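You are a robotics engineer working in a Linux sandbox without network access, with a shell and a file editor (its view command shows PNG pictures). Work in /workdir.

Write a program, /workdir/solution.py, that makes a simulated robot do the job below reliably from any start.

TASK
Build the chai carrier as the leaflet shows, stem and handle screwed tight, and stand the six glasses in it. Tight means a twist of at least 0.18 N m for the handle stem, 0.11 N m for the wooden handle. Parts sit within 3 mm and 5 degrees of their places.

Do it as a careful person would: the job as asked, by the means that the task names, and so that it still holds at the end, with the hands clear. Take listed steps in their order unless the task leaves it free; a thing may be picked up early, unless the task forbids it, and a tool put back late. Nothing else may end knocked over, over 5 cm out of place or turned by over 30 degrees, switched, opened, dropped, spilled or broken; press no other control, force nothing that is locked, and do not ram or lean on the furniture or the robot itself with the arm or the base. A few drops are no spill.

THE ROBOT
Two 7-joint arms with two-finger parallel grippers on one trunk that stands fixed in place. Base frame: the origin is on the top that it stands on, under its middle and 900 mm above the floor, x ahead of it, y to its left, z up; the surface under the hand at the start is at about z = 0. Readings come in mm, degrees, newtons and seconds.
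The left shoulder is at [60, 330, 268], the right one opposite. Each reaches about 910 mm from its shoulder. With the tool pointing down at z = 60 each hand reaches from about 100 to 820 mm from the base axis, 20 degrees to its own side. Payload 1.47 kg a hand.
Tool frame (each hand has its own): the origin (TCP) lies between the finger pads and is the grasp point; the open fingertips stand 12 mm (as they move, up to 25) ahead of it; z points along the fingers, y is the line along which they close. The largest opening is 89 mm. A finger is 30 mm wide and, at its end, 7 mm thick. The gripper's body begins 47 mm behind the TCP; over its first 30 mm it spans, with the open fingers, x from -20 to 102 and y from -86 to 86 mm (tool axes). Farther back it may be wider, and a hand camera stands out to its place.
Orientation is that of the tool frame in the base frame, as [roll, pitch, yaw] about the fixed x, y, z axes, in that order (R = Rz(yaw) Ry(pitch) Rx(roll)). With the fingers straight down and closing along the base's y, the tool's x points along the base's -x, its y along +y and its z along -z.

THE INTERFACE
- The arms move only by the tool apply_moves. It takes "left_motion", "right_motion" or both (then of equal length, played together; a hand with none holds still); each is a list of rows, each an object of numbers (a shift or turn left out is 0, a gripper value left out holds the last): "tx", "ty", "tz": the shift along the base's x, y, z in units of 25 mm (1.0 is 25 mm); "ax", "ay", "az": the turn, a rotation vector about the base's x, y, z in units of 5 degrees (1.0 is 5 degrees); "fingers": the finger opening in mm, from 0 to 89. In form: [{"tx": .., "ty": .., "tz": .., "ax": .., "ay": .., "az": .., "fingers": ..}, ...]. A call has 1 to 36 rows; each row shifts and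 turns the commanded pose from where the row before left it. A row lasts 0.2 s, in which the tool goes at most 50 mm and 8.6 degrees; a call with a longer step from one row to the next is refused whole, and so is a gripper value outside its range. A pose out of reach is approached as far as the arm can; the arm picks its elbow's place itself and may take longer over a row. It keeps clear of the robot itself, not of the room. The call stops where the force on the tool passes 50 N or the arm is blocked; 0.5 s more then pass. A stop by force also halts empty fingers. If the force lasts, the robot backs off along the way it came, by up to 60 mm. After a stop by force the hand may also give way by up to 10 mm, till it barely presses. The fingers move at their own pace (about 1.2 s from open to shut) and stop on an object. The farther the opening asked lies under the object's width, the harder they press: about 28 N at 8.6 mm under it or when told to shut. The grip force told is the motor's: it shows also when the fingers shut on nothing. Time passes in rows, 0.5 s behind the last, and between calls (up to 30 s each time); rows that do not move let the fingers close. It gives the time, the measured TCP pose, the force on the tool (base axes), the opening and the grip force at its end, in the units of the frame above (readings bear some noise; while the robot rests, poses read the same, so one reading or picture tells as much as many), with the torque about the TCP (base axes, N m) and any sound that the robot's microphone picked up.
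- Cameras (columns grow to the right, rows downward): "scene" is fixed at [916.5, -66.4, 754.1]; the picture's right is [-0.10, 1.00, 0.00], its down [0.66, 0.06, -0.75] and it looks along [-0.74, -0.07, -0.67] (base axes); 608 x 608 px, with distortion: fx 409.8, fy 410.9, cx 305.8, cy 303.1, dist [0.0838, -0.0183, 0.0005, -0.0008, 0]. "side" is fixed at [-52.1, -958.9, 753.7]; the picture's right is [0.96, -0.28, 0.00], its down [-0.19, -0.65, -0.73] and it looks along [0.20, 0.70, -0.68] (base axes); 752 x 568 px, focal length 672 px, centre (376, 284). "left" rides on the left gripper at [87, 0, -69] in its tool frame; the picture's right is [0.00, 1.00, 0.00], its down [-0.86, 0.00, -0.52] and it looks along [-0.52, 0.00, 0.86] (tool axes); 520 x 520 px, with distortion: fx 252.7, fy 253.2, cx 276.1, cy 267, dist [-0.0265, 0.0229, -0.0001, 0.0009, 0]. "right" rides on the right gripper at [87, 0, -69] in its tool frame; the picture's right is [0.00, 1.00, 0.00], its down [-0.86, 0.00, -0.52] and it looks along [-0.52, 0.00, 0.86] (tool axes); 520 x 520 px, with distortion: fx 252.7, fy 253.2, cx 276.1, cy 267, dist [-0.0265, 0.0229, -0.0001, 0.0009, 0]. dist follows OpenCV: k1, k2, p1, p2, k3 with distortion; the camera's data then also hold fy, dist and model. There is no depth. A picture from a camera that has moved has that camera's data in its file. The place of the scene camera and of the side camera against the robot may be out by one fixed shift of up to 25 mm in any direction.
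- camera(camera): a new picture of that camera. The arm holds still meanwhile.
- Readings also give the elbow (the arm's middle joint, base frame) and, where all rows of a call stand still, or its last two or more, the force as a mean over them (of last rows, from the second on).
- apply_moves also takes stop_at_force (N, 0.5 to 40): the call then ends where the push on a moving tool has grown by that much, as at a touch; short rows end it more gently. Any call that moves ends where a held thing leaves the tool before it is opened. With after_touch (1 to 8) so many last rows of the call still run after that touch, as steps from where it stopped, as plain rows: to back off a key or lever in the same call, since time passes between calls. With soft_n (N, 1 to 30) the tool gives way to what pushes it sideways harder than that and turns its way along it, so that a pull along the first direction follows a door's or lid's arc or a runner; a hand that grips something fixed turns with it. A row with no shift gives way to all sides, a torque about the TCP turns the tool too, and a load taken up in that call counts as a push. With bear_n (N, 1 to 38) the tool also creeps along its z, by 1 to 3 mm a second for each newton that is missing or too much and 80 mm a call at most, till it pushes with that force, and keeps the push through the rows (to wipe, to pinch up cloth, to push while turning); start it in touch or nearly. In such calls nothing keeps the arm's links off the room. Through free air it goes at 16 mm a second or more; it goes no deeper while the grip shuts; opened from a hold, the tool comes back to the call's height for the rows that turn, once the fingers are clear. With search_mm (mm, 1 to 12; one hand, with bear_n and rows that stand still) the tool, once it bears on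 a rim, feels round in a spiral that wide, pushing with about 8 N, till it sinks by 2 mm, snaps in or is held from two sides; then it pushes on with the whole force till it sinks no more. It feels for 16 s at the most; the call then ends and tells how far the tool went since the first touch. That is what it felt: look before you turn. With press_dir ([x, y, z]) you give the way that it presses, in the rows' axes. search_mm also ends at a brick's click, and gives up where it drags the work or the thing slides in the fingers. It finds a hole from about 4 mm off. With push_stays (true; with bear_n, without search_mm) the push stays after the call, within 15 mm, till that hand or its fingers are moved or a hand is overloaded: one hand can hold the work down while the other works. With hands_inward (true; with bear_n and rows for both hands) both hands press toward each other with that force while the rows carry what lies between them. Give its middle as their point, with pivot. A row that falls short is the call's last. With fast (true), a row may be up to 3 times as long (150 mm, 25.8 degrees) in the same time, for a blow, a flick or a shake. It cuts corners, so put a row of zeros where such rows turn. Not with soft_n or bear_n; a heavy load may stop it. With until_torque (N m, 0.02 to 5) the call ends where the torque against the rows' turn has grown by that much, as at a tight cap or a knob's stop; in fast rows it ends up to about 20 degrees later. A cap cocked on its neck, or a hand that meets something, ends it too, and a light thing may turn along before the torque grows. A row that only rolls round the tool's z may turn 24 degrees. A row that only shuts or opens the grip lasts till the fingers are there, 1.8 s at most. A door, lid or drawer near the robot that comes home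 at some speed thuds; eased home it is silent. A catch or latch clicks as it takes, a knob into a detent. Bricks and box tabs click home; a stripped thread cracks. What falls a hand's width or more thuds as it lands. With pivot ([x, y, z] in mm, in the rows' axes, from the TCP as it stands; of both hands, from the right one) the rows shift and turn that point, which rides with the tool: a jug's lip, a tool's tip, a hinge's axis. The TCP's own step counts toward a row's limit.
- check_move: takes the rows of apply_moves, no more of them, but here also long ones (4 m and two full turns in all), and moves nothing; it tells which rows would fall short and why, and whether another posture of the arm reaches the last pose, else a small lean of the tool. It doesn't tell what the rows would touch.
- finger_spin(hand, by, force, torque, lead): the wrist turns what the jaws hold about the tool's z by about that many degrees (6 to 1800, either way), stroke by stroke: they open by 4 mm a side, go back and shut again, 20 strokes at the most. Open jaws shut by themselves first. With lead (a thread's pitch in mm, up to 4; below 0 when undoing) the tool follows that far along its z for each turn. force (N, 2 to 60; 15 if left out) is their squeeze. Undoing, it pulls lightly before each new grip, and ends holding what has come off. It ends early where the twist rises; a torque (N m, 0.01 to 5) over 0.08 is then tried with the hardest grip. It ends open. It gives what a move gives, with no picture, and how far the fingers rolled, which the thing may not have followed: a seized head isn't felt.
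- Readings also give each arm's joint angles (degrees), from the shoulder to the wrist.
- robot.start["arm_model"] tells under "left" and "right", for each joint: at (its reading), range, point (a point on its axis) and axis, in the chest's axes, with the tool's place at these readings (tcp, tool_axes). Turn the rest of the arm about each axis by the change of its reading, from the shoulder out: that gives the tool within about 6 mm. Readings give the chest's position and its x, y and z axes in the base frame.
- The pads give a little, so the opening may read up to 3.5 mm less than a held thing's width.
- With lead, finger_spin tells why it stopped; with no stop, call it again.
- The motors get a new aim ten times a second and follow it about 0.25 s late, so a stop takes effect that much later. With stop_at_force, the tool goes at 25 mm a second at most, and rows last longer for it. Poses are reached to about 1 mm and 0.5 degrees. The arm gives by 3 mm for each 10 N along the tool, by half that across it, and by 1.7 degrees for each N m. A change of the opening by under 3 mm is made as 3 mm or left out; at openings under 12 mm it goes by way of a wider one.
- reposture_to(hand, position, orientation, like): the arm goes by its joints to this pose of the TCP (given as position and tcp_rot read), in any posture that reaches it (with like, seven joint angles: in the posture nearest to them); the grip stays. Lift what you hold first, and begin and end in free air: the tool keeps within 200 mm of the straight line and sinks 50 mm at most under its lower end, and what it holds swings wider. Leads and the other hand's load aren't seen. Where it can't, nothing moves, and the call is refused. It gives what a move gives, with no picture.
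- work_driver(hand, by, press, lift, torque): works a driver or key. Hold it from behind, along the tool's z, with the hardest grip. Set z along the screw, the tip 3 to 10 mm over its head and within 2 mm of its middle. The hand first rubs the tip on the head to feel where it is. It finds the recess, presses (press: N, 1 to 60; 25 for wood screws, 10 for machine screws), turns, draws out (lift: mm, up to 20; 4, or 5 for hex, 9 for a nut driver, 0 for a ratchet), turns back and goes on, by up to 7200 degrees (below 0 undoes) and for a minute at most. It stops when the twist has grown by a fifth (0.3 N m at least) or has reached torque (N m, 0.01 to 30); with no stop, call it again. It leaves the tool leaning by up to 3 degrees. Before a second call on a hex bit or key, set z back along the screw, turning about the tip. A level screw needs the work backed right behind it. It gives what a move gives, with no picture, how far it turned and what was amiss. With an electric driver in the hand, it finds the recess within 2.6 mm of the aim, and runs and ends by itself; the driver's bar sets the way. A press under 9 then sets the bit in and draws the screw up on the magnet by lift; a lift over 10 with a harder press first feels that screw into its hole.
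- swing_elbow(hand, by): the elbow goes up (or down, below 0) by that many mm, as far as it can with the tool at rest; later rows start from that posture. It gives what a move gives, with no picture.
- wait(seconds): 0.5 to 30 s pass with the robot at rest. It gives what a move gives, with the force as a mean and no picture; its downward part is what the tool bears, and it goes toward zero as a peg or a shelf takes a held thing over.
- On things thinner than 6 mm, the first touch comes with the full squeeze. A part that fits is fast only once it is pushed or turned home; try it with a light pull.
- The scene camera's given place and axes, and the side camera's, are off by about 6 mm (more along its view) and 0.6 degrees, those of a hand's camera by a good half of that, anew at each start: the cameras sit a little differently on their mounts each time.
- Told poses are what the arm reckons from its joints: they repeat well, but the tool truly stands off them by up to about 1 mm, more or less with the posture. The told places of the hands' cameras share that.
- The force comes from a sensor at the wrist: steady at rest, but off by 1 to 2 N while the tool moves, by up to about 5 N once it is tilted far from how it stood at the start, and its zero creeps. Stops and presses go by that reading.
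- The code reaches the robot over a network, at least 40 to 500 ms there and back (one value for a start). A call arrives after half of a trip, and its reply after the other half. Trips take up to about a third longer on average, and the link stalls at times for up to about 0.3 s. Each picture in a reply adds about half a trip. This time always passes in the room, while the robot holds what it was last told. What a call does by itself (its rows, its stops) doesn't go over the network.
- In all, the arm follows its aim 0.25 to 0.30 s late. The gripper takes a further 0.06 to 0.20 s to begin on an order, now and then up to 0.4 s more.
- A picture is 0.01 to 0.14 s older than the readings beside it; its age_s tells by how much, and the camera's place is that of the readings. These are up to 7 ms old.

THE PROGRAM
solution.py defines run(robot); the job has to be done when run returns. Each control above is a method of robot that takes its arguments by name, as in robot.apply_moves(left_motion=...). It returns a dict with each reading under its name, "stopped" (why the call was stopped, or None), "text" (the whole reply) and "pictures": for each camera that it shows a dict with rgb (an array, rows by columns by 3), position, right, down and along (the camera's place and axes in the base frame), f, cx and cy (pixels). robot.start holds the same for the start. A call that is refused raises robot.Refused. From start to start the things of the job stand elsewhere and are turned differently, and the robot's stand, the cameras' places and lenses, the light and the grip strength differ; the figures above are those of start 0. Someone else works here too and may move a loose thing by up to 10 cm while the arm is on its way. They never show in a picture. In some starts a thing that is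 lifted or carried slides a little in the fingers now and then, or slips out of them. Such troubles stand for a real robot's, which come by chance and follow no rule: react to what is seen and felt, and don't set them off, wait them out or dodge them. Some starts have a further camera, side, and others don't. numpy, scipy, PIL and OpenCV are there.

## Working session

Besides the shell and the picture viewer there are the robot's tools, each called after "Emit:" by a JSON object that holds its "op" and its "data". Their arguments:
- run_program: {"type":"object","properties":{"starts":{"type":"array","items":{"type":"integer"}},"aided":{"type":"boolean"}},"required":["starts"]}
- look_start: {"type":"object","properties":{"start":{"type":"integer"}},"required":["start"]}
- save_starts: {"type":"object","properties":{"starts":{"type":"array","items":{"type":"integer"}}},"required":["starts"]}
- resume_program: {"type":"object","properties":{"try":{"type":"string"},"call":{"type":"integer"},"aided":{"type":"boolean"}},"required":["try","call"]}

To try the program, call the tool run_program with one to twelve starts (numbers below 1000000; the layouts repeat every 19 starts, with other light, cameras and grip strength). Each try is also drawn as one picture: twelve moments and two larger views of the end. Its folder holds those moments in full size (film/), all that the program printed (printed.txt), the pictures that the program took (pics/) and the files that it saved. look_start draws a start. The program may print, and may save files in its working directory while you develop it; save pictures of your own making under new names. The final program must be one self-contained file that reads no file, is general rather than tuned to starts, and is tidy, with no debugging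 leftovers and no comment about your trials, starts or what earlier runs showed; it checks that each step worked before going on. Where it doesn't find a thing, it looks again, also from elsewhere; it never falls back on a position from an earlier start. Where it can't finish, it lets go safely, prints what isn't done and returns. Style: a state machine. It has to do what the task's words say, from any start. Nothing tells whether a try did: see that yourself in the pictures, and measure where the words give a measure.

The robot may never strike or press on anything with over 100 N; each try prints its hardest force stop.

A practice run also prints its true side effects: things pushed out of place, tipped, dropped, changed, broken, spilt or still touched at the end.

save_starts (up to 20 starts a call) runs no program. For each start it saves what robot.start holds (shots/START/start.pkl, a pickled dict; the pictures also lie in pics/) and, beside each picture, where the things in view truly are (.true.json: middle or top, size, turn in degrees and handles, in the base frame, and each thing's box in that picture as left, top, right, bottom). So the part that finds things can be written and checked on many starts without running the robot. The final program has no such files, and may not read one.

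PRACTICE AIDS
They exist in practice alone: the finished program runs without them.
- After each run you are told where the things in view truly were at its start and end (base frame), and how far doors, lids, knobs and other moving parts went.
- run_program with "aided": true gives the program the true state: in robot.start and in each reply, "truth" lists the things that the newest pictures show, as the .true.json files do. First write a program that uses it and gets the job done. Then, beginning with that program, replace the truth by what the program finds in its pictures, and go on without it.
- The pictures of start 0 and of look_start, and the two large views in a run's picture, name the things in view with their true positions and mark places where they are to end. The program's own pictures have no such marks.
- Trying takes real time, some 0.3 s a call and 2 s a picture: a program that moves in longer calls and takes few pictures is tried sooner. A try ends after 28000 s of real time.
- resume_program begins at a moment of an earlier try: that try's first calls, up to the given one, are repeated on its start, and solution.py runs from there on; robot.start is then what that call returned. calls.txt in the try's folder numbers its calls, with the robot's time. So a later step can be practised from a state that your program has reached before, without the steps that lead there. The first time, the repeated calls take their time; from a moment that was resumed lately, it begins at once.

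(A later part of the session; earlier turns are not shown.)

```bash
cd /workdir && cat src/c_body.py src/d_arm.py
```

```text
# ---------------------------------------------------------------- the robot's body

def fingertip(opening):
    """How far the fingertips stand ahead of the TCP."""
    return np.sqrt(55 ** 2 - (opening / 2 - 9) ** 2) - 30


def hand_balls(opening):
    """Balls (x, y, z, radius) that fill the gripper, in the tool frame."""
    tip, half = fingertip(opening), opening / 2
    balls = [(0, y, -67, 23) for y in (-31, 0, 31)] + [(0, y, -105, 33) for y in (-18, 18)]
    balls += [(0, 0, -140, 42), (0, 0, -180, 42), (0, 42, -172, 14), (-42, 0, -96, 19), (58, 0, -105, 14),
              (90, 0, -78, 23)]
    for side in (-1, 1):
        balls += [(0, side * (half + 15), tip - 50, 16), (0, side * (half + 30), tip - 70, 18)]
        balls += [(x * (15.5 - r), side * (half + r), tip - back, r)
                  for back, r in ((4, 4), (17, 4.5), (31, 5.5)) for x in (-1, 0, 1)]
    return np.array(balls, float)


class Chain:
    """Kinematics and bulk of one arm, for stacks of postures."""

    def __init__(self, model, chest):
        self.rest = np.array(model['at'], float)
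        self.low, self.high = np.array(model['range'], float).T
        self.points = np.array(model['point'], float) + chest
        self.axes = np.array(model['axis'], float) / norm(model['axis'])[:, None]
        self.tcp = shift(*(np.array(model['tcp']) + chest))
        self.tcp[:3, :3] = Rotation.from_matrix(np.transpose(model['tool_axes'])).as_matrix()
        self.shoulder, self.side = self.points[0], np.sign(self.axes[0, 2])
        self.twists = np.zeros((7, 4, 4))
        self.twists[:, :3, :3] = [np.cross(np.eye(3), axis) for axis in self.axes]
        self.twists[:, :3, 3] = np.cross(self.points, self.axes)
        _, across2, upper, across4, fore, across6, along = self.axes * self.side
        shoulder, elbow, wrist, flange = self.points[[1, 3, 5, 6]]
        balls = [(0, shoulder - 15 * across2, 52), (0, shoulder - 15 * across2 - 60 * UP, 50),
                 (1, shoulder + 68 * across2, 47), (1, shoulder + 68 * across2 + 80 * upper, 45),
                 (1, shoulder + 30 * across2 + 130 * upper, 45), (1, shoulder + 175 * upper, 46),
                 (2, shoulder + 235 * upper, 46), (2, elbow + 30 * across4, 47), (3, elbow - 55 * across4, 45),
                 (3, wrist - 275 * fore - 25 * across4, 45), (3, wrist - 210 * fore, 44),
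                 (4, wrist - 150 * fore, 42), (4, wrist - 95 * fore - 35 * across6, 38),
                 (4, wrist - 50 * fore - 55 * across6, 34), (4, wrist - 55 * across6, 35),
                 (5, wrist, 42), (5, flange - 100 * along, 43), (5, flange - 60 * along, 42)]
        self.links, self.centres, self.radii = (np.array(column) for column in zip(*balls))

    def frames(self, postures):
        angles = np.radians(postures - self.rest)[..., None, None]
        frames = np.eye(4) + np.sin(angles) * self.twists + (1 - np.cos(angles)) * (self.twists @ self.twists)
        for joint in range(1, 7):
            frames[:, joint] = frames[:, joint - 1] @ frames[:, joint]
        return frames

    def poses(self, postures):
        return self.frames(postures)[:, 6] @ self.tcp

    def balls(self, postures):
        return apply(self.frames(postures)[:, self.links], self.centres[:, None])[:, :, 0]

    def solve(self, poses, postures, rounds=30):
        """The postures next to the given ones that reach the poses, and which of them do."""
        for _ in range(rounds):
            frames = self.frames(postures)
            now = frames[:, 6] @ self.tcp
            spin = Rotation.from_matrix(poses[:, :3, :3] @ now[:, :3, :3].swapaxes(1, 2)).as_rotvec()
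            miss = np.c_[(poses - now)[:, :3, 3] / 300, spin]
            axes = (frames[..., :3, :3] @ self.axes[..., None])[..., 0]
            levers = now[:, None, :3, 3] - apply(frames, self.points[:, None])[:, :, 0]
            gain = np.concatenate([np.cross(axes, levers) / 300, axes], 2)
            step = gain @ np.linalg.solve(gain.swapaxes(1, 2) @ gain + 1e-3 * np.eye(6), miss[..., None])
            step = np.degrees(step[..., 0])
            postures = postures + step / np.maximum(1, abs(step).max(1, keepdims=True) / 25)
            postures[:, 6] = (postures[:, 6] + 180) % 360 - 180
            postures[:, :6] = np.clip(postures[:, :6], self.low[:6] + 4, self.high[:6] - 4)
        return postures, (norm(miss) < .002) & (abs(postures[:, 6]) < self.high[6] - 5)

    def seeds(self, poses):
        """First guesses for each pose: the elbow up or swung out, the wrist plain or turned."""
        shapes = [(0, 0, 0, 120, 0, 60, 0), (35, 0, -45, 130, -30, 60, 0), (-35, 0, 45, 130, 30, 60, 0),
                  (0, -10, 0, 150, 70, 70, 0), (0, -10, 0, 150, -70, 70, 0)]
        seeds = np.tile(np.array(shapes, float), (len(poses), 1, 1))
        wrists = poses[:, :3, 3] - 247 * poses[:, :3, 2] - self.shoulder
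        seeds[..., 0] += self.side * heading(wrists.T)[:, None]
        return seeds

    def strain(self, postures):
        """The cost of a posture: twisted, near a joint's end, or near a singularity."""
        room = np.minimum(postures - self.low, self.high - postures)
        return (abs(postures) @ [.02, 0, .1, 0, .08, 0, .01] + np.maximum(0, 16 - room).sum(1)
                + np.maximum(0, 22 - postures[:, 5]) + np.maximum(0, 45 - postures[:, 3]))


# ---------------------------------------------------------------- moving an arm

Station = namedtuple('Station', 'cost pose hover posture')
Station.__doc__ = 'A tool pose that is reached straight down from a hover pose, held in this posture.'


class Arm(Chain):
    PARK = np.array([-88., -30, 0, 125, 0, 85, 0])
    BODY_GAP = 14  # kept to the robot itself
    TRAVEL_GAPS = 25, 10, 22  # kept between stations, in the order of clearance()

    def __init__(self, robot, name, readings, world):
        super().__init__(robot.start['arm_model'][name], np.array(robot.start['chest position']))
        self.robot, self.name, self.readings, self.world = robot, name, readings, world
        self.aim = self.pose  # the commanded pose, which is steadier than the measured one
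        self.load = self.grip = None
        self.hold = np.eye(4)  # the load's pose in the tool frame
        self.mount = np.eye(4)  # how the camera sits against its told place
        self.other = None
        self.random = np.random.default_rng(0)
        self.trunk = [Thing('mast', shift())]
        self.trunk += [Thing('column', shift(self.shoulder[0], side * self.shoulder[1])) for side in (-1, 1)]

    def read(self, name):
        return np.array(self.readings[f'{self.name}_{name}'], float)

    @property
    def pose(self):
        pose = shift(*self.read('position'))
        pose[:3, :3] = Rotation.from_euler('xyz', self.read('tcp_rot'), degrees=True).as_matrix()
        return pose

    @property
    def posture(self):
        return self.read('joint angles')

    @property
    def opening(self):
        return float(self.read('gripper_width'))

    @property
    def torque(self):
        return self.read('torque')

    @property
    def push(self):
        """The upward force on the tool."""
        return self.read('wrist_force')[2]

    def holds(self):
        """Whether the fingers are still on the load."""
        return abs(self.opening - self.grip.width) < 5

    # Planning

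    def bulk(self, opening, load=None, hold=None):
        """The balls of the hand and of what it holds."""
        balls = hand_balls(opening)
        if load is None:
            return balls
        return np.r_[balls, np.c_[apply(hold, load.points), np.zeros(len(load.points))]]

    def clearance(self, postures, bulk, ignore):
        """For each posture the gaps to the things and the table, to the far clutter, and to the robot itself."""
        own, moving = self.balls(postures), self.links >= 4
        centres = np.concatenate([own[:, moving], apply(self.poses(postures), bulk[:, :3])], 1)
        radii = np.r_[self.radii[moving], bulk[:, 3]]
        room = np.minimum(self.world.room(centres, radii, ignore), (centres[..., 2] - radii).min(1))
        slack = np.where(radii > 0, radii, -self.BODY_GAP)  # a load may come nearer than the arm may
        body = np.min([(part.distance(centres) - slack).min(1) for part in self.trunk], 0)
        inner, outer = self.links <= 1, self.links >= 2
        body = np.minimum(body, ball_gap(centres, radii, own[:, inner], self.radii[inner]))
        fore, hand = (self.links == 3) | (self.links == 4), len(radii) - len(bulk)
        far = np.r_[np.zeros(hand, bool), bulk[:, 2] > -145]
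        body = np.minimum(body, ball_gap(centres[:, far], radii[far], own[:, fore], self.radii[fore]))
        partner = self.other.posture[None]
        partner_hand = hand_balls(self.other.opening)[:13]
        others = np.concatenate([self.other.balls(partner), apply(self.other.poses(partner), partner_hand[:, :3])], 1)
        body = np.minimum(body, ball_gap(
            np.concatenate([centres, own[:, outer]], 1), np.r_[radii, self.radii[outer]],
            others, np.r_[self.other.radii, partner_hand[:, 3]] + 18))
        return np.c_[room, self.world.margin(centres, radii), body]

    def stations(self, poses, costs, bulk, ignore, height):
        """The stations for those poses that can be reached from the hover height, cheapest first."""
        poses, shares = np.array(poses), np.array([0, .06, .15, .27, .4, .6, .8, 1])
        lines = np.repeat(poses[:, None], len(shares), 1)
        lines[..., 2, 3] += np.maximum(height - poses[:, 2, 3:], 0) * shares
        hand = bulk[bulk[:, 3] > 0]
        centres, radii = apply(lines, hand[:, :3]), 1.15 * hand[:, 3]
        room = self.world.room(centres, radii, ignore).min(1)
        margin = self.world.margin(centres, radii).min(1)
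        costs = costs + 120 / (2 + np.maximum(room, 0)) + .5 * np.maximum(0, 20 - margin) + 2 * np.maximum(0, -margin)
        index = np.flatnonzero((room > 1) & (margin > -25) & ((centres[:, 0, :, 2] - radii).min(1) > .5))
        if not len(index):
            return []
        seeds = self.seeds(poses[index])
        index = np.repeat(index, seeds.shape[1])
        postures, extra = seeds.reshape(-1, 7), np.zeros(len(index))
        for level in (0, 2, 4, 5, 6, 7):
            before = postures
            postures, good = self.solve(lines[index, level], before, 6 if level else 30)
            if level:
                good &= abs(postures - before).max(1) < 30
            index, postures, extra = index[good], postures[good], extra[good]
            if not len(index):
                return []
            _, margin, body = self.clearance(postures, bulk, ignore).T
            wrist = self.world.room(self.balls(postures), self.radii, ignore)
            extra = np.maximum(extra, self.strain(postures) + np.maximum(0, 30 - body))
            good = (body > self.BODY_GAP) & (wrist > 10) & (margin > -25)
            index, postures, extra = index[good], postures[good], extra[good]
            if not len(index):
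                return []
        total = costs[index] + extra + .01 * abs(postures - self.posture).sum(1)
        best = {}
        for row in np.argsort(total):
            best.setdefault(index[row], Station(total[row], poses[index[row]], lines[index[row], -1], postures[row]))
        return list(best.values())

    def route(self, goal, detour):
        """Postures that lead to the goal by straight, clear joint moves."""
        bulk, ignore = self.bulk(self.opening, self.load, self.hold), [self.load]
        ends = np.array([self.posture, goal])
        least = np.minimum(self.TRAVEL_GAPS, self.clearance(ends, bulk, ignore).min(0) - 2)

        def clear(postures):
            return (self.clearance(postures, bulk, ignore) > least).all(1)

        mix = self.random.dirichlet((.6, .6, .5), 250) @ np.r_[ends, [(20, -25, 0, 100, 0, 100, 0)]]
        nodes = mix + self.random.normal(size=mix.shape) * self.random.random((250, 1)) * (25, 15, 15, 20, 25, 25, 50)
        nodes = np.clip(nodes, self.low + 8, self.high - 8)
        nodes = np.r_[ends, nodes[clear(nodes)]]
        lengths = 15 + norm((nodes[:, None] - nodes) * (1, 1, 1, 1, .6, .6, .25))
        lengths[:2, :2] *= not detour
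        passed = set()
        for _ in range(400):
            lead = dijkstra(lengths, indices=1, return_predecessors=True)[1]
            path = [0]
            while lead[path[-1]] >= 0:
                path.append(lead[path[-1]])
            if len(path) == 1:
                break
            for a, b in zip(path, path[1:]):
                if (a, b) not in passed and not clear(np.linspace(nodes[a], nodes[b], int(lengths[a, b] / 2))).all():
                    lengths[a, b] = lengths[b, a] = 0
                    break
                passed.add((a, b))
            else:
                return nodes[path]
        raise Refusal(f'no free way for the {self.name} arm')

    def roll_room(self, sense):
        """How far the tool can roll from here: clockwise from above, or against it for a negative sense."""
        posture, bulk = self.posture[None], self.bulk(44)
        for angle in range(0, 360, 15):
            after, good = self.solve((self.aim @ turn(z=sense * (angle + 15)))[None], posture, 4)
            room, _, body = self.clearance(after, bulk, self.world.carrier())[0]
            if not good[0] or abs(after - posture).max() > 30 or min(room, body) < 10:
                return angle
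            posture = after
        return 360

    # Acting

    def call(self, control, **arguments):
        """Calls a control of the robot; returns why it stopped early, if it did."""
        try:
            reply = getattr(self.robot, control)(**arguments)
        except self.robot.Refused as refusal:
            raise Refusal(f'{control} was refused: {refusal}')
        self.readings.update(reply)
        return reply['stopped']

    def travel(self, goal, pose=None):
        """Goes through free air to a posture, by another way if the robot refuses one."""
        if abs(goal - self.posture).max() < 1 and pose is None:
            return
        for refusals in range(5):
            path = self.route(goal, detour=refusals > 0)
            steps = np.concatenate([np.linspace(a, b, 2 + int(abs(b - a)[:6].max() / 70))[1:]
                                    for a, b in zip(path, path[1:])])
            poses = self.poses(steps)
            if pose is not None:
                poses[-1] = pose
            try:
                for posture, aim in zip(steps, poses):
                    self.reposture(posture, aim)
                return
            except Refusal:
                continue
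        raise Refusal(f'the robot refuses every way for the {self.name} arm')

    def reposture(self, posture, pose):
        angles = Rotation.from_matrix(pose[:3, :3]).as_euler('xyz', degrees=True)
        stopped = self.call('reposture_to', hand=self.name, position=pose[:3, 3].tolist(),
                            orientation=angles.tolist(), like=posture.tolist())
        self.aim = self.pose if stopped else pose
        if stopped:
            raise Trouble(stopped)

    def rows(self, steps, pace, twist):
        """Rows through the steps, which are poses or finger openings, at so many mm and degrees a row."""
        rows, last = [], self.aim
        for step in steps:
            if np.isscalar(step):
                rows.append({'fingers': float(step)})
                continue
            spin = Rotation.from_matrix(step[:3, :3] @ last[:3, :3].T).as_rotvec(degrees=True)
            way = (step - last)[:3, 3]
            count = 1 + int(max(norm(way) / pace, norm(spin) / twist) - .01)
            values = np.r_[way / 25, spin / 5] / count
            rows += [dict(zip(('tx', 'ty', 'tz', 'ax', 'ay', 'az'), values.tolist()))] * count
            last = step
        return rows, last

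    def reaches(self, pose):
        reply = self.robot.check_move(**{f'{self.name}_motion': self.rows([pose], 30, 8)[0]})
        return 'fall short' not in reply['text']

    def glide(self, *steps, pace=30, twist=8, **options):
        """Moves the tool along straight lines; returns why it stopped early, if it did."""
        rows, goal = self.rows(steps, pace, twist)
        for first in range(0, len(rows), 36):
            stopped = self.call('apply_moves', **{f'{self.name}_motion': rows[first:first + 36]}, **options)
            if stopped:
                break
        astray = norm((self.pose - goal)[:3, 3]) > 6
        self.aim = self.pose if stopped or options or astray else goal
        return stopped or ('the arm fell short' if astray else None)

    def move(self, *steps, **options):
        stopped = self.glide(*steps, **options)
        if stopped:
            raise Trouble(stopped)

    def raised(self, height):
        """The commanded pose, brought to a height."""
        return shift(z=height - self.aim[2, 3]) @ self.aim


def rolled(pose, angle, lead=0.):
    """Poses that roll a tool clockwise from above, sinking by the lead for each full turn."""
    return [pose @ turn(z=part) @ shift(z=lead * part / 360) for part in np.linspace(0, angle, 4)[1:]]


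def ball_gap(centres, radii, others, other_radii):
    squares = (centres ** 2).sum(-1)[:, :, None] + (others ** 2).sum(-1)[:, None] - 2 * centres @ others.swapaxes(1, 2)
    return (np.sqrt(np.maximum(squares, 0)) - radii[:, None] - other_radii).min((1, 2))
```

```bash
cd /workdir && cat src/e_view.py src/f_plan.py
```

```text
# ---------------------------------------------------------------- pictures

Sighting = namedtuple('Sighting', 'pose score seen')
Sighting.__doc__ = "A fitted pose, the contrast along the thing's outline there (0 to 1), and the share of it in view."


def ramp(values, none, full):
    return np.clip((values - none) / (full - none), 0, 1)


def materials(rgb):
    """How much each pixel looks like each material, judged by its hue against that of the table."""
    smooth = gaussian_filter(rgb.astype(float), (.7, .7, 0))
    red, green, blue = np.moveaxis(np.log(smooth + 4), -1, 0)
    warmth, tint = red - blue, green - (red + blue) / 2
    lit = (smooth.mean(2) > 50) & (smooth.max(2) < 235)
    lit[int(.8 * len(lit)):] = False
    table = lit & (abs(warmth - .2) < .35)
    for _ in range(3):
        white = np.median(warmth[table]), np.median(tint[table])
        table = lit & (abs(warmth - white[0]) < .15)
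    warmth, tint = warmth - white[0], tint - white[1]
    brass = ramp(tint, .11, .24) * ramp(warmth, .25, .5)
    tint = tint - .14 * warmth
    return {'brass': brass,
            'teak': ramp(tint, -.025, -.1) * ramp(warmth, -.05, .1),
            'pine': ramp(warmth, .12, .48) * ramp(tint, -.09, -.04),
            'glass': ramp(tint, -.01, .06) * ramp(tint, .17, .12) * (1 - brass) * ramp(smooth.mean(2), 15, 30)}


def pick_out(image, pixels):
    return map_coordinates(image, (pixels[..., 1], pixels[..., 0]), order=1)


class View:
    """A picture from a hand's camera, with the parts of it that the hand and its load leave open."""

    def __init__(self, picture, arm):
        self.arm, self.evidence = arm, materials(picture['rgb'])
        self.colours = gaussian_filter(np.moveaxis(picture['rgb'], -1, 0).astype(float), (0, .6, .6))
        self.told = shift(*picture['position'])
        self.told[:3, :3] = Rotation.from_matrix(np.c_[picture['right'], picture['down'], picture['along']]).as_matrix()
        self.focus = np.array([picture['f'], picture.get('fy', picture['f'])])
        self.centre = np.array([picture['cx'], picture['cy']])
        self.lens = picture.get('dist', np.zeros(5))
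        self.frame = np.zeros(picture['rgb'].shape[:2], np.uint8)
        self.frame[4:int(.83 * len(self.frame)), 4:-4] = 1
        self.open = self.frame.copy()
        fingers = hand_balls(arm.opening)[11:]
        for finger in np.split(fingers, 2):
            skin = finger[:, None, :3] + (finger[:, None, 3:] + 2) * np.r_[np.eye(3), -np.eye(3)]
            self.paint(cv2.convexHull(self.project(apply(arm.pose, skin.reshape(-1, 3))).astype(np.int32)), 0)
        if arm.load:
            held = Thing(arm.load.kind, arm.pose @ arm.hold)
            free = self.open.copy()
            for points, _, hollow in self.contours(held):
                self.paint(self.project(apply(held.pose, points)), hollow)
            self.open &= free
        self.open = cv2.erode(self.open, np.ones((9, 9), np.uint8))

    @property
    def pose(self):
        return self.told @ self.arm.mount

    def paint(self, polygon, value):
        cv2.fillPoly(self.open, [np.round(polygon).astype(np.int32)], int(value))

    def project(self, points):
        local = apply(inverse(self.pose), points)
        flat = np.clip(local[..., :2] / np.maximum(local[..., 2:], 5), -3, 3)
        k1, k2, p1, p2, k3 = self.lens
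        square = np.minimum((flat ** 2).sum(-1, keepdims=True), 2.5)
        bent = flat * (1 + square * (k1 + square * (k2 + square * k3)) + 2 * flat @ [[p2], [p1]]) + square * (p2, p1)
        return bent * self.focus + self.centre

    def contours(self, thing):
        """The closed outlines of a thing from here, in its own frame: (points, material, whether it is a hole)."""
        eye = apply(inverse(thing.pose), self.pose[None, :3, 3])[0]
        if thing.kind in ('base', 'rack'):
            return plate_contours(thing, eye)
        contours = []
        for piece in thing.pieces:
            points = rims(piece)
            if thing.kind != 'pillar' or piece[0] > 0 or not thing.upright or thing.place[2] > 10:
                pixels = self.project(apply(thing.pose, points))
                order = cv2.convexHull(pixels.astype(np.float32), returnPoints=False).ravel()
                order = np.r_[order, order[0]]
                way = np.r_[0, np.cumsum(norm(np.diff(pixels[order], axis=0)))]
                marks = np.linspace(0, way[-1], int(np.clip(way[-1] / 2, 12, 100)), endpoint=False)
                contours.append((np.transpose([np.interp(marks, way, axis) for axis in points[order].T]), piece[6], False))
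        return contours

    def edges(self, thing, reach, held=False):
        """Along the open part of the outline: points, pixels, outward normals, evidence profiles; and its share."""
        steps = np.arange(-reach - 3, reach + 3.1, .5)
        contours = self.contours(thing)
        outlines = [self.project(apply(thing.pose, points)) for points, _, _ in contours]
        parts, total = [], 0
        for (points, material, hollow), pixels in zip(contours, outlines):
            normals = outward(pixels) * (-1 if hollow else 1)
            keep = np.ones(len(points), bool)
            if thing.kind not in ('base', 'rack'):
                for other in outlines:
                    if other is not pixels:
                        keep &= ((pixels[:, None] - other) * outward(other)).sum(-1).max(1) > .5
            total += keep.sum()
            keep &= pick_out(self.frame if held else self.open, pixels) > 0
            profiles = pick_out(self.evidence[material], (pixels[:, None] + steps[:, None] * normals[:, None])[keep])
            parts.append((points[keep], pixels[keep], normals[keep], profiles))
        points, pixels, normals, profiles = (np.concatenate(column) for column in zip(*parts))
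        return points, pixels, normals, profiles, len(points) / max(total, 1)

    def sharpen(self, pixels, normals):
        """Moves points that lie near an edge onto the steepest change of colour."""
        steps = np.arange(-2.25, 2.3, .5)
        profiles = np.array([pick_out(plane, pixels[:, None] + steps[:, None] * normals[:, None])
                             for plane in self.colours])
        change = (profiles[..., -2:] - profiles[..., :2]).sum(-1, keepdims=True)
        slopes = (np.diff(profiles) * change).sum(0)
        weights = np.maximum(slopes - .5 * slopes.max(1, keepdims=True), 1e-9)
        return pixels + (weights @ (steps[1:] - .25) / weights.sum(1))[:, None] * normals


def outward(pixels):
    """The outward normals of a closed outline."""
    along = np.roll(pixels, -1, 0) - np.roll(pixels, 1, 0)
    normals = along[:, ::-1] * (1, -1) / np.maximum(norm(along), 1e-6)[:, None]
    return normals * np.sign((normals * (pixels - pixels.mean(0))).sum())


def plate_contours(plate, eye):
    """The edge of a plate, and the base's pads or the rack's holes. A wall that faces the eye ends at its foot."""
    _, top, _, _, length, width, material = plate.pieces[0]

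    def wall(points, normals):
        return points + top * UP * (((eye - points) * normals).sum(1, keepdims=True) < 0)

    sides = []
    for normal, half, span in zip(circle(4), (length, width) * 2, (width, length) * 2):
        marks = np.linspace(6 - span, span - 6, span // 3)[:, None]
        sides.append(wall(half * normal + marks * np.cross(UP, normal), normal))
    ring = circle(36)
    rounds = [pad + 24 * ring if plate.kind == 'base' else wall(pad * (1, 1, 0) + 27 * ring, -ring) for pad in PADS]
    return [(np.concatenate(sides), material, False)] + [(points, material, True) for points in rounds]


def steepest(profiles, reach):
    """Where each profile falls most, and by how much."""
    places = np.arange(-reach, reach + .1, .5)
    sums = np.cumsum(np.pad(profiles, ((0, 0), (1, 0))), 1)
    count = len(places)
    falls = (sums[:, 6:6 + count] - sums[:, :count] - sums[:, 13:] + sums[:, 7:7 + count]) / 6
    best = (falls - .1 * abs(places) / (reach + 1)).argmax(1)
    peak = falls[np.arange(len(best)), best]
    weights = np.maximum(falls - .6 * peak[:, None], 1e-9) * (abs(places - places[best, None]) < 2.5)
    return (weights * places).sum(1) / weights.sum(1), peak


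def fit(thing, views, reaches=(6, 3, 2), spread=(20, 20, 0, 0, 0, 20), frame=None, mount=False):
    """Moves a pose of the thing till its outline meets the edges in the views.

    The reaches say how many pixels away an edge is sought, round by round. The spread gives the expected shifts and
    turns, about the thing's middle or, for a held thing, the tool's frame. With mount, the camera's seat on the hand
    is fitted as well.
    """
    held, arm = frame is not None, views[0].arm
    frame = frame if held else shift(*thing.middle)
    spread = np.r_[spread, mount * np.array([4, 4, 4, .6, .6, .6])]
    free, own, trial = spread > 0, inverse(frame) @ thing.pose, Thing(thing.kind, thing.pose)

    def misses(shares):
        values = np.zeros(12)
        values[free] = shares * spread[free]
        trial.pose = frame @ shift(*values[:3]) @ turn(*values[3:6]) @ own
        if mount:
            arm.mount = shift(*values[6:9]) @ turn(*values[9:])
        return np.concatenate([((view.project(apply(trial.pose, points)) - marks) * normals).sum(1)
                               for view, points, marks, normals in targets] + [[]])

    shares = np.zeros(free.sum())
    for reach in reaches:
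        targets, weights = [], []
        for view in views:
            points, pixels, normals, profiles, _ = view.edges(trial, reach, held)
            offsets, falls = steepest(profiles, reach)
            marks = pixels + offsets[:, None] * normals
            targets.append((view, points, view.sharpen(marks, normals) if reach < 3 else marks, normals))
            weights.append(ramp(falls, .12, .6))
        weights = np.concatenate(weights)
        for _ in range(3):
            now = misses(shares)
            gain = np.transpose([(misses(shares + 1e-3 * step) - now) / 1e-3 for step in np.eye(len(shares))])
            trust = weights / (1 + (now / (.4 * reach)) ** 2)
            shares -= np.linalg.solve((gain.T * trust) @ gain + np.eye(len(shares)), gain.T @ (trust * now) + shares)
        misses(shares)
    profiles, shown = zip(*[view.edges(trial, 0, held)[3:] for view in views])
    falls = steepest(np.concatenate(profiles), 0)[1]
    return Sighting(trial.pose, falls.sum() / max(len(falls), 15), max(shown))


# ---------------------------------------------------------------- choosing grips and places

# For each kind: height of the grip on its axis, width there, opening to come with, TCP height to carry at.
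Handling = namedtuple('Handling', 'height width opening hover')
HANDLING = {
    'base': Handling(70, 8, 30, 200),
    'rack': Handling(14, 42, 60, 170),
    'pillar': Handling(49, 14, 28, 180),
    'stem': Handling(72, 24, 42, 200),
    'handle': Handling(31, 24, 44, 230),
    'glass': Handling(77, 58, 69, 235),
}
Grip = namedtuple('Grip', 'cost pose width opening')
Grip.__doc__ = "The tool's pose in the frame of the thing that it holds."
Plan = namedtuple('Plan', 'cost arm grip picks')


def spins(kind):
    """The turns about its own axis that leave a thing looking the same."""
    return [turn(z=angle) for angle in range(0, 360, 180 if kind in ('rack', 'handle') else 15)]


def grips(thing, leans):
    """The ways to hold the thing as it stands or lies now, cheapest first."""
    height, width, opening, _ = HANDLING[thing.kind]
    if thing.kind == 'rack':
        height = max(height, fingertip(width) + 2 - thing.place[2])
        webs = [Grip(0, shift(0, 0, height) @ tool(0), width, opening)]
        webs += [Grip(25, shift(x, 0, height) @ tool(0), width, opening) for x in (-78, 78)]
        return webs + [Grip(35, shift(x, y, height) @ tool(90), width - 10, opening - 10)
                       for x in (-39, 39) for y in (-44, 44)]
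    if thing.upright:
        return [Grip(abs(lean), shift(z=height) @ tool(0, lean), width, opening) for lean in leans]
    # A thing that lies is taken aslant near its top to be stood up, or anyhow to be laid down elsewhere.
    choices = [(height - 4, width, lean, .5 * max(0, abs(lean) - 45))
               for lean in (-45, -30, -60, 60, 75, -75, 90, -90, 110, -110, -125)]
    if thing.kind == 'stem':
        choices += [(31, 17, lean, abs(abs(lean) - 90)) for lean in (90, -90, 72, -72, 110, -110)]
    found = []
    for height, width, lean, cost in choices:
        sin, cos = np.sin(np.radians(abs(lean))), np.cos(np.radians(lean))
        back = max(0, fingertip(width) + (15.5 * abs(cos) + 2.5 - LYING[thing.kind][0]) / sin)
        found.append(Grip(cost, shift(z=height - 14 * cos) @ tool(0, lean) @ shift(z=-back), width, width + 14))
    return sorted(found, key=lambda grip: grip.cost)


class Planner:
    def __init__(self, world, arms):
        self.world, self.arms = world, arms

    def picks(self, arm, thing, grip):
        turns = spins(thing.kind) if thing.upright else [np.eye(4), turn(z=180)]
        poses = [thing.pose @ spin @ grip.pose for spin in turns]
        poses = [pose for pose in poses if pose[2, 2] < -.4]
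        ignore = [thing] + {'rack': self.world.all('rest'), 'handle': self.world.built('stem')}.get(thing.kind, [])
        bulk = arm.bulk(grip.opening, thing, inverse(grip.pose))
        return arm.stations(poses, 0, bulk, ignore, HANDLING[thing.kind].hover) if poses else []

    def places(self, arm, thing, grip, targets):
        """Stations that put the thing, held so, at one of the (cost, pose) targets."""
        poses = [pose @ grip.pose for _, pose in targets]
        bulk = arm.bulk(grip.opening, thing, inverse(grip.pose))
        costs = np.array([cost for cost, _ in targets])
        return arm.stations(poses, costs, bulk, [thing], HANDLING[thing.kind].hover)

    def plan(self, thing, targets, leans=(0, 15, -15, 30, -30, 45)):
        """The cheapest arm and grip that take the thing from where it is to a target, if any does."""
        best = None
        for grip in grips(thing, leans):
            if best and best.cost < grip.cost + 30:
                break
            for arm in self.arms:
                picks = self.picks(arm, thing, grip)
                places = picks and self.places(arm, thing, grip, targets)
                if places and (not best or grip.cost + picks[0].cost + places[0].cost < best.cost):
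                    best = Plan(grip.cost + picks[0].cost + places[0].cost, arm, grip, picks)
        return best

    def spots(self, thing, avoid=(), count=8):
        """Free (cost, place) spots on the table, well apart, the handiest for both arms first."""
        x, y = np.meshgrid(np.arange(110, self.world.edge - 30, 15), np.arange(-450, 451, 15))
        grid = np.c_[x.ravel(), y.ravel(), np.full(x.size, 12.)]
        others = [other for other in self.world.things if other is not thing] + self.arms[0].trunk + list(avoid)
        gaps = np.min([other.distance(grid + other.place[2] * UP) for other in others], 0)
        gaps -= {'glass': 29, 'stem': 25}.get(thing.kind, 40)
        costs = 800 / np.clip(gaps, 1, 70) + 30 * (norm(grid - thing.place) < 60)
        for arm in self.arms:
            reach = norm((grid - arm.shoulder)[:, :2])
            costs += .5 * np.maximum(0, 240 - reach) + .15 * np.maximum(0, reach - 540)
        found = []
        for index in np.argsort(costs):
            if gaps[index] > 20 and len(found) < count and all(norm(grid[index] - place) > 60 for _, place in found):
                found.append((costs[index], grid[index] * (1, 1, 0)))
        return found

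    def standing_spots(self, thing, avoid=(), extra=0):
        return [(cost + extra, shift(*place) @ turn(z=angle))
                for cost, place in self.spots(thing, avoid) for angle in range(0, 360, 30)]

    def relay(self, thing, avoid):
        """A plan and its targets to move a thing: upright if one grip does that, else lying so that the next does."""
        targets = self.standing_spots(thing, avoid)
        plan = thing.kind != 'pillar' and self.plan(thing, targets)
        if thing.upright or plan and plan.cost < 110:
            return plan, targets
        grip = grips(thing, ())[0]
        laid = [(cost, lying(thing.kind, place, direction) @ turn(z=180))
                for cost, place in self.spots(thing, avoid) for direction in range(0, 360, 30)]
        laid = [(station.cost, station.pose @ inverse(grip.pose) @ spin) for arm in self.arms
                for station in self.places(arm, thing, grip, laid)[:15] for spin in (np.eye(4), turn(z=180))]
        relay = laid and self.plan(thing, laid)
        return (relay, laid) if relay else (plan, targets)

    def site(self):
        """Where the base should stand for the build, and the loose things that are in its way there."""
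        base, right = self.world.one('base'), self.arms[0]
        steps = np.arange(-240, 241, 12)
        moves = np.array(np.meshgrid(steps, steps, np.arange(-90, 91, 10))).reshape(3, -1).T

        def poses(moves):
            stack = np.tile(base.pose, (len(moves), 1, 1))
            stack[:, :3, :3] = Rotation.from_euler('z', moves[:, 2:], degrees=True).as_matrix() @ base.pose[:3, :3]
            stack[:, :2, 3] += moves[:, :2]
            return stack

        stack = poses(moves)
        corners, centres = apply(stack, CORNERS)[..., :2], stack[:, :2, 3]
        reaches = np.array([norm(corners - arm.shoulder[:2]) for arm in self.arms])
        good = (reaches.min((0, 2)) > 122) & (norm(corners - right.shoulder[:2]).max(1) < 600)
        good &= (norm(corners).min(1) > 105) & (norm(centres) > 190) & (centres[:, 0] < self.world.edge - 85)
        good &= (corners[..., 0].min(1) > 40) & (corners[..., 0].max(1) < self.world.edge)
        costs = norm(moves * (1, 1, 2)) + 60 * moves.any(1) + 3 * np.maximum(0, 150 - reaches.min((0, 2)))
        moves, costs = moves[good], costs[good]
        loose = self.world.loose('glass', 'stem')
        fixed = self.world.loose('rack', 'rest', 'board') + right.trunk
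        blocked = np.zeros((len(loose + fixed), len(moves)), bool)
        for row, thing in enumerate(loose + fixed):
            points = apply(thing.pose, thing.points)
            points = np.c_[points[:, :2], np.full(len(points), 8.)][points[:, 2] < 40]
            margin = min(12, base.distance(points).min() - .5)
            for share in (.2, .4, .6, .8, 1):
                local = abs(apply(inverse(poses(moves * share)), points))
                blocked[row] |= box_distance(local[..., 0] - 130, local[..., 1] - 84).min(1) < margin
        costs = costs + 150 * blocked[:len(loose)].sum(0) + 1e6 * blocked[len(loose):].any(0)
        if not len(costs) or costs.min() > 1e6:
            return base.pose, []
        best = costs.argmin()
        return poses(moves[best:best + 1])[0], [thing for thing, hit in zip(loose, blocked[:, best]) if hit]
```

```bash
cd /workdir && cat src/g_eyes.py src/h_hands.py
```

```text
# ---------------------------------------------------------------- finding the things

CELL = 4
COUNTS = {'base': 1, 'rack': 1, 'handle': 1, 'stem': 1, 'pillar': 4, 'glass': 6}
CONTRAST = {'base': .35, 'rack': .3, 'handle': .25, 'stem': .35, 'pillar': .33, 'glass': .2}  # the least for a sighting
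SEATED_CONTRAST = {**CONTRAST, 'glass': .1}


def cells(x_low, x_high, y_low, y_high):
    x, y = np.meshgrid(np.arange(x_low, x_high, CELL), np.arange(y_low, y_high, CELL), indexing='ij')
    return np.stack([x, y, 0 * x], -1).astype(float)


def stances(kind):
    """The ways a thing may rest: its pose at the origin, the heights to look at, and the turns to try."""
    if kind in ('base', 'rack'):
        top = SHAPES[kind][0][1]
        return [(shift(z=foot), [foot + top], range(0, 180, 5)) for foot in ((0,) if kind == 'base' else (20, 0))]
    if kind == 'handle':
        return [(shift(z=foot), [foot + 26], range(0, 180, 15)) for foot in (BOARD, 0)]
    foot = BOARD - 10 if kind == 'pillar' else 0
    return [(shift(z=foot), {'pillar': [28, 50], 'stem': [12, 40, 68], 'glass': [20, 50, 78]}[kind], [0]),
            (lying(kind, (0, 0), 0), [LYING[kind][0]], range(0, 180 if kind == 'pillar' else 360, 15))]


def template(thing, height):
    """Weights that add up the evidence inside a thing's section and take off that round it."""
    half = CELL * (42 if thing.kind in ('base', 'rack') else 16)
    grid = cells(-half, half + 1, -half, half + 1) + (height - .1) * UP
    distance = thing.distance(grid)
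    inside, around = distance < 0, (distance > 3) & (distance < 13)
    if thing.kind in ('base', 'rack'):
        rounds = norm((grid[:, :, None] - apply(thing.pose, PADS))[..., :2]).min(-1)
        inside, around = inside & (rounds > 28), around | (rounds < 22)
    return inside / inside.sum() - around / around.sum()


def candidates(kind, views, grid, count):
    """The likeliest poses of a kind of thing on the grid, well apart."""
    def section(height):
        evidence = seen = 0
        for view in views:
            pixels = view.project(grid + height * UP)
            weight = pick_out(view.open, pixels) / norm(grid - view.pose[:3, 3]) ** 4
            evidence, seen = evidence + weight * pick_out(view.evidence[SHAPES[kind][0][6]], pixels), seen + weight
        return evidence / np.maximum(seen, 1e-20)

    for stance, heights, turns in stances(kind):
        sections = [section(height) for height in heights]
        poses = [turn(z=angle) @ stance for angle in turns]
        scores = np.array([np.mean([cv2.filter2D(picture, -1, template(Thing(kind, pose), height))
                                    for picture, height in zip(sections, heights)], 0) for pose in poses])
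        for _ in range(count):
            index, *cell = np.unravel_index(scores.argmax(), scores.shape)
            if scores.max() < .15:
                break
            yield shift(*grid[tuple(cell)]) @ poses[index]
            if kind in ('stem', 'glass') and len(poses) > 1:
                yield shift(*grid[tuple(cell)]) @ turn(z=180) @ poses[index]
            scores[:, norm(grid - grid[tuple(cell)]) < (24 if kind == 'pillar' else 44)] = 0


def collides(thing, others):
    """Whether a thing would be where another already is."""
    core = apply(thing.pose, np.linspace(.15, .85, 5)[:, None] * thing.points[:, 2].max() * UP)
    core = np.r_[core, core * (1, 1, 0) + 8 * UP]
    return any(other.distance(core).min() < (18 if thing.kind == 'glass' else 4) for other in others)


class Eyes:
    def __init__(self, robot, world, arms):
        self.robot, self.world, self.arms = robot, world, arms
        self.calibrated = set()

    def look(self, arm):
        return View(self.robot.camera(camera=arm.name)['pictures'][arm.name], arm)

    def find(self, kind, views, count, known, grid=cells(-100, 560, -800, 640)):
        """Up to so many things of a kind that the views show, besides the known ones."""
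        sightings = []
        for pose in candidates(kind, views, grid, count + 2):
            thing = Thing(kind, pose)
            if not collides(thing, known):
                near = sorted(views, key=lambda view: -view.edges(thing, 0)[4] / norm(view.pose[:3, 3] - thing.place))
                sightings.append(fit(thing, near[:4], (8, 4, 2, 2) if kind in ('base', 'rack') else (5, 3, 2)))
        found = []
        for pose, score, seen in sorted(sightings, key=lambda sighting: -sighting.score):
            thing = Thing(kind, pose)
            if score > CONTRAST[kind] and seen > .6 and len(found) < count and not collides(thing, known + found):
                found.append(thing)
        return found

    def follow(self, views, thing, tolerance=12):
        """The pose of a thing that should be about where it was, or None if the views don't show it there."""
        pose, score, seen = fit(thing, views, (7, 4, 2, 2))
        near = norm(Thing(thing.kind, pose).middle - thing.middle) < tolerance
        return pose if near and score > CONTRAST[thing.kind] and seen > .12 else None

    def calibrate(self, arm, views):
        """Finds how a hand's camera sits on its mount, from views of the base all round."""
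        base = self.world.one('base')
        pose, score, _ = fit(base, [view for view in views if view.arm is arm], (14, 8, 4, 2, 2), mount=True)
        if score < .55:
            arm.mount = np.eye(4)
            raise Trouble(f'the {arm.name} camera does not show the base clearly')
        self.calibrated.add(arm)
        self.world.move(base, pose)

    def find_carrier(self, views):
        """Finds the base, and with it what is built in."""
        world = self.world
        if not world.all('base'):
            world.things += self.find('base', views, 1, [])
        elif not self.follow_carrier(views):
            top = world.top()
            raised = cells(-100, 560, -800, 640) + (top.place[2] - 20) * UP * (top.kind == 'rack')
            for found in self.find(top.kind, views, 1, [], raised):
                world.move(world.one('base'), shift(z=-found.place[2]) @ found.pose)

    def follow_carrier(self, views):
        top = self.world.top()
        pose = self.follow(views, top, 20)
        if pose is not None:
            self.world.move(self.world.one('base'), pose @ inverse(top.pose) @ self.world.one('base').pose)
        return pose is not None

    def find_built(self, views):
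        """Takes note of parts that have come to rest in the seats now due."""
        world, kind = self.world, self.world.due()
        base = world.one('base')
        for seat in world.open_seats(kind) if kind else []:
            for angle in range(0, 180, 12 if kind == 'handle' else 180):
                trial = Thing(kind, base.pose @ shift(z=5 * (kind in TWISTS)) @ seat @ turn(z=angle))
                if self.shows(views, trial):
                    trial.seat = inverse(base.pose) @ trial.pose
                    world.things.append(trial)
                    break

    def shows(self, views, thing):
        """Whether the views show a thing right at its pose."""
        views = [view for view in views if view.edges(thing, 0)[4] > .5]
        if not views:
            return False
        if thing.kind == 'rack':
            pose, score, _ = fit(thing, views, spread=(5, 5, 8, 3, 3, 2))
        else:
            pose, score, _ = fit(thing, views, (4, 2, 2), (5, 5, 0, 0, 0, 8))
        miss = norm(apply(pose, thing.points) - apply(thing.pose, thing.points)).max()
        return score > SEATED_CONTRAST[thing.kind] and miss < (3 if thing.kind == 'pillar' else 6)

    def find_parts(self, views):
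        """Finds all loose parts anew; returns whether none is missing."""
        world = self.world
        self.find_built(views)
        stands = world.all('rest') + world.all('board')
        known = world.carrier() + self.arms[0].trunk
        for kind in list(COUNTS)[1:]:
            missing = COUNTS[kind] - sum(thing.kind == kind for thing in known)
            known += self.find(kind, views, missing, known) if missing else []
        parts = [thing for thing in known if thing.kind in COUNTS]
        if not stands:
            stands += [Thing('rest', thing.pose @ shift(z=-20)) for thing in parts if thing.kind == 'rack']
            stands += [Thing('board', shift(*thing.place[:2]) @ turn(z=90)) for thing in parts
                       if thing.kind in ('pillar', 'handle')]
            world.edge = max(thing.middle[0] for thing in parts) + 25
        world.things = parts + stands
        return len(parts) == sum(COUNTS.values())

    def newcomers(self, view, place):
        """Takes note of glasses that now stand near a place; returns whether there are any."""
        grid = cells(place[0] - 160, place[0] + 160, place[1] - 160, place[1] + 160)
        found = self.find('glass', [view], 2, self.world.things + self.arms[0].trunk, grid)
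        found = [glass for glass in found if glass.upright and glass.place[0] < self.world.edge + 20
                 and fit(glass, [view], (2,)).score > .3]
        self.world.things += found
        return bool(found)

    def inspect(self, view):
        """Looks how the load sits in the fingers; returns whether it has slid."""
        arm = view.arm
        held = Thing(arm.load.kind, arm.pose @ arm.hold)
        if held.kind == 'rack':
            pose, score, _ = fit(held, [view], (12, 6, 2, 2), (5, 2, 5, 1, 5, 2), arm.pose)
            arm.hold = inverse(arm.pose) @ pose if score > CONTRAST['rack'] else arm.hold
            return False
        drops, scores = np.arange(-10, 31), []
        for drop in drops:
            _, _, normals, profiles, _ = view.edges(Thing(held.kind, shift(z=-drop) @ held.pose), 1, True)
            scores.append(steepest(profiles[abs(normals[:, 1]) > .8], 1)[1].mean())
        drop = drops[np.argmax(scores)]
        slid = abs(drop) > 3 and max(scores) > max(.2, 1.3 * np.max(scores, where=abs(drops) < 3, initial=0))
        if slid:
            arm.hold = inverse(arm.pose) @ shift(z=-drop) @ held.pose
        return slid


# ---------------------------------------------------------------- handling the things

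PITCH = 1.25  # of both threads
ROUND_ABOUT = [shift(*place) for place in 1.2 * np.r_[[(0, 0, 0)], circle(6), 2 * circle(12)]]
TURNED_ABOUT = [turn(z=angle) for angle in (0, .4, -.4, .8, -.8)] + ROUND_ABOUT[1:7]


class Hands:
    """Picking, placing, inserting and screwing, each checked by sight or by feel."""

    def __init__(self, world, eyes, planner):
        self.world, self.eyes, self.planner = world, eyes, planner

    def hover(self, arm, stations):
        """Brings the hand over the first of the stations that the arm can go down to."""
        arm.other.travel(arm.other.PARK)
        for station in stations[:6]:
            try:
                arm.travel(station.posture, station.hover)
            except Refusal:
                continue
            if arm.reaches(station.pose):
                return station
        raise Trouble(f'the {arm.name} hand cannot get there')

    def grasp(self, thing, plan):
        arm, grip = plan.arm, plan.grip
        station = self.hover(arm, plan.picks)
        on_thing = inverse(thing.pose) @ station.pose
        view = self.eyes.look(arm)
        seen = self.eyes.follow([view], thing)
        if seen is None:
            raise Trouble(f'the {thing.kind} is not where it was')
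        self.world.move(thing, seen)
        if self.eyes.newcomers(view, thing.place):
            raise Trouble(f'a glass has been moved next to the {thing.kind}')
        pose = seen @ on_thing
        arm.move(grip.opening, shift(z=station.hover[2, 3] - pose[2, 3]) @ pose, shift(z=42) @ pose)
        arm.move(pose, pace=5, stop_at_force=7)
        x, _, z = (inverse(arm.pose) @ pose)[:3, 3]
        arm.move(0 if grip.width < 20 else grip.width - 10)
        if abs(arm.opening - grip.width) > 5:
            raise Trouble(f'the fingers have no proper grip on the {thing.kind}')
        arm.load, arm.grip, arm.hold = thing, grip, shift(x, 0, z) @ inverse(grip.pose)

    def pick(self, thing, plan):
        arm = plan.arm
        self.grasp(thing, plan)
        thing.seat = None
        arm.move(shift(z=20) @ arm.aim, pace=6)
        arm.move(arm.raised(HANDLING[thing.kind].hover))

    def carry(self, arm, targets, onto=None):
        """Brings the load over the best of the (cost, pose) targets, on the table or on a thing; returns that pose."""
        for _ in range(4):
            frame = onto.pose if onto else np.eye(4)
            stations = self.planner.places(arm, arm.load, arm.grip._replace(pose=inverse(arm.hold)),
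                                           [(cost, frame @ pose) for cost, pose in targets])
            target = self.hover(arm, stations).pose @ arm.hold
            if not arm.holds():
                raise Trouble(f'the {arm.load.kind} has left the fingers')
            view = self.eyes.look(arm)
            if onto and arm.load.kind != 'rack' and not self.eyes.follow_carrier([view]):
                raise Trouble('the carrier is not where it was')
            if not self.eyes.inspect(view) and not self.eyes.newcomers(view, target[:3, 3]):
                return inverse(frame) @ target
        raise Trouble(f'the {arm.load.kind} keeps shifting')

    def release(self, arm, pose, seat=None):
        thing = arm.load
        arm.load, thing.seat = None, seat
        self.world.move(thing, pose)
        arm.move(arm.grip.opening, shift(z=24) @ arm.aim, pace=8)
        arm.move(arm.raised(HANDLING[thing.kind].hover))

    def lower(self, arm, pose):
        """Lowers the load till it touches; returns how far it then is above the pose."""
        down = pose @ inverse(arm.hold)
        arm.move(shift(z=arm.aim[2, 3] - down[2, 3]) @ down, shift(z=48) @ down)
        arm.glide(shift(z=8) @ down, pace=5, stop_at_force=3) or arm.glide(shift(z=-6) @ down, pace=2, stop_at_force=3)
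        if not arm.holds():
            raise Trouble(f'the {arm.load.kind} has left the fingers')
        return (arm.pose - down)[2, 3]

    def set_down(self, arm, pose, seat=None):
        if self.lower(arm, pose) > 24:
            raise Trouble(f'the {arm.load.kind} met something on its way down')
        self.release(arm, pose, seat)

    def insert(self, arm, pose, depth, offsets=ROUND_ABOUT):
        """Enters the load where it goes in so far above its pose, feeling round about; returns the pose as felt."""
        for _ in range(3):
            def at(offset, height):
                return shift(z=depth + height) @ pose @ offset @ inverse(arm.hold)

            height = arm.aim[2, 3] - at(offsets[0], 0)[2, 3]
            arm.move(at(offsets[0], height), at(offsets[0], np.clip(height, 4, 26)))
            if height < 6 or not arm.glide(at(offsets[0], 4), pace=5, stop_at_force=3):
                push, torque = arm.push, arm.torque
                for count, offset in enumerate(offsets):
                    arm.move(at(offset, 2.5), at(offset, -3), pace=1.5)
                    if arm.push - push < 3 and norm(arm.torque - torque) < .15:
                        return pose @ offset
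                    arm.move(shift(z=5.5) @ arm.aim)
                    if count in (0, 6) and self.eyes.inspect(self.eyes.look(arm)):
                        break
                else:
                    break
            arm.move(shift(z=26) @ arm.aim, pace=8)
            if not arm.holds():
                break
            self.eyes.inspect(self.eyes.look(arm))
        raise Trouble(f'the {arm.load.kind} does not go in')

    def push_home(self, arm, pose, seat=None):
        arm.move(shift(z=-.8) @ pose @ inverse(arm.hold), pace=3)
        self.release(arm, pose, seat)

    def put_back(self, arm):
        """Puts the load down where it came from, or else on a free spot."""
        thing = arm.load
        arm.move(arm.raised(max(arm.aim[2, 3], HANDLING[thing.kind].hover)), pace=10)
        targets = [(0, thing.pose @ spin) for spin in (spins(thing.kind) if thing.upright else [np.eye(4), turn(z=180)])]
        if thing.kind not in ('base', 'rack'):
            targets += self.planner.standing_spots(thing, extra=200)
        pose = self.carry(arm, targets)
        if thing.kind == 'pillar' and thing.upright and norm(pose[:3, 3] - thing.place) < 1:
            self.push_home(arm, self.insert(arm, pose, 10))
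        else:
            self.set_down(arm, pose)

    def set_aside(self, thing, avoid=()):
        """Moves a thing to a handier spot, or else the glass that is most in its way."""
        neighbours = sorted(self.world.loose('glass'), key=lambda glass: norm(glass.middle - thing.middle))
        for candidate in [thing] * (thing.kind != 'rack') + [glass for glass in neighbours if glass is not thing][:2]:
            plan, targets = self.planner.relay(candidate, list(avoid) + [thing] * (candidate is not thing))
            if plan:
                self.pick(candidate, plan)
                self.set_down(plan.arm, self.carry(plan.arm, targets))
                return
        raise Trouble(f'no grip moves the {thing.kind}')

    def slide_base(self, pose):
        """Takes the base by its stud and moves it just above the table."""
        base = self.world.one('base')
        plan = self.planner.plan(base, [(0, pose @ spin) for spin in spins('base')], leans=(0,))
        if plan:
            arm, move = plan.arm, pose @ inverse(base.pose)
            self.grasp(base, plan)
            try:
                arm.move(shift(z=6) @ arm.aim, pace=3)
                arm.move(move @ arm.aim, pace=10)
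                arm.glide(shift(z=-9) @ arm.aim, pace=2, stop_at_force=5)
            finally:
                self.release(arm, pose)

    def screw(self, arm):
        """Turns the part in the fingers down its thread, stroke by stroke, till the twist says that it is tight."""
        part, base = arm.load, self.world.one('base')
        bar, wanted = part.kind == 'handle', 1.4 * TWISTS[part.kind]
        axis, free, resumed = arm.aim[:2, 3], arm.torque[2], part.turned != 0

        def centred():
            return shift(*axis, arm.aim[2, 3]) @ tool(heading(-arm.aim[:, 0]))

        def roll(angle, twist, **options):
            before = arm.pose
            stopped = arm.glide(*rolled(arm.aim, angle, PITCH), twist=twist, **options)
            angle = (heading(before[:, 0]) - heading(arm.pose[:, 0]) + 30) % 360 - 30
            part.turned += angle
            part.seat = part.seat @ turn(z=-angle)
            part.pose = base.pose @ part.seat
            return stopped

        for _ in range(24):
            stroke = min(arm.roll_room(1) - 30, 180 if bar else 270)
            brisk = part.turned + stroke < 3 * 360 and not resumed
            if stroke > 0 and roll(stroke, 20 if brisk else 8, until_torque=.52 * wanted + .02 * bar):
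                for _ in range(10):
                    roll(3, 1)
                    if arm.torque[2] - free > wanted:
                        part.tight = True
                        return
            top = shift(z=32 * bar) @ centred()
            back = rolled(top, -180 if bar else -min(arm.roll_room(-1), 285))
            arm.move(arm.grip.opening, centred(), top, *back, shift(z=-32 * bar) @ back[-1], twist=23)
            free = arm.torque[2]
            arm.move(arm.grip.width - 10)
            if not arm.holds():
                raise Trouble(f'the fingers have lost the {part.kind}')
        raise Trouble(f'the {part.kind} does not get tight')
```

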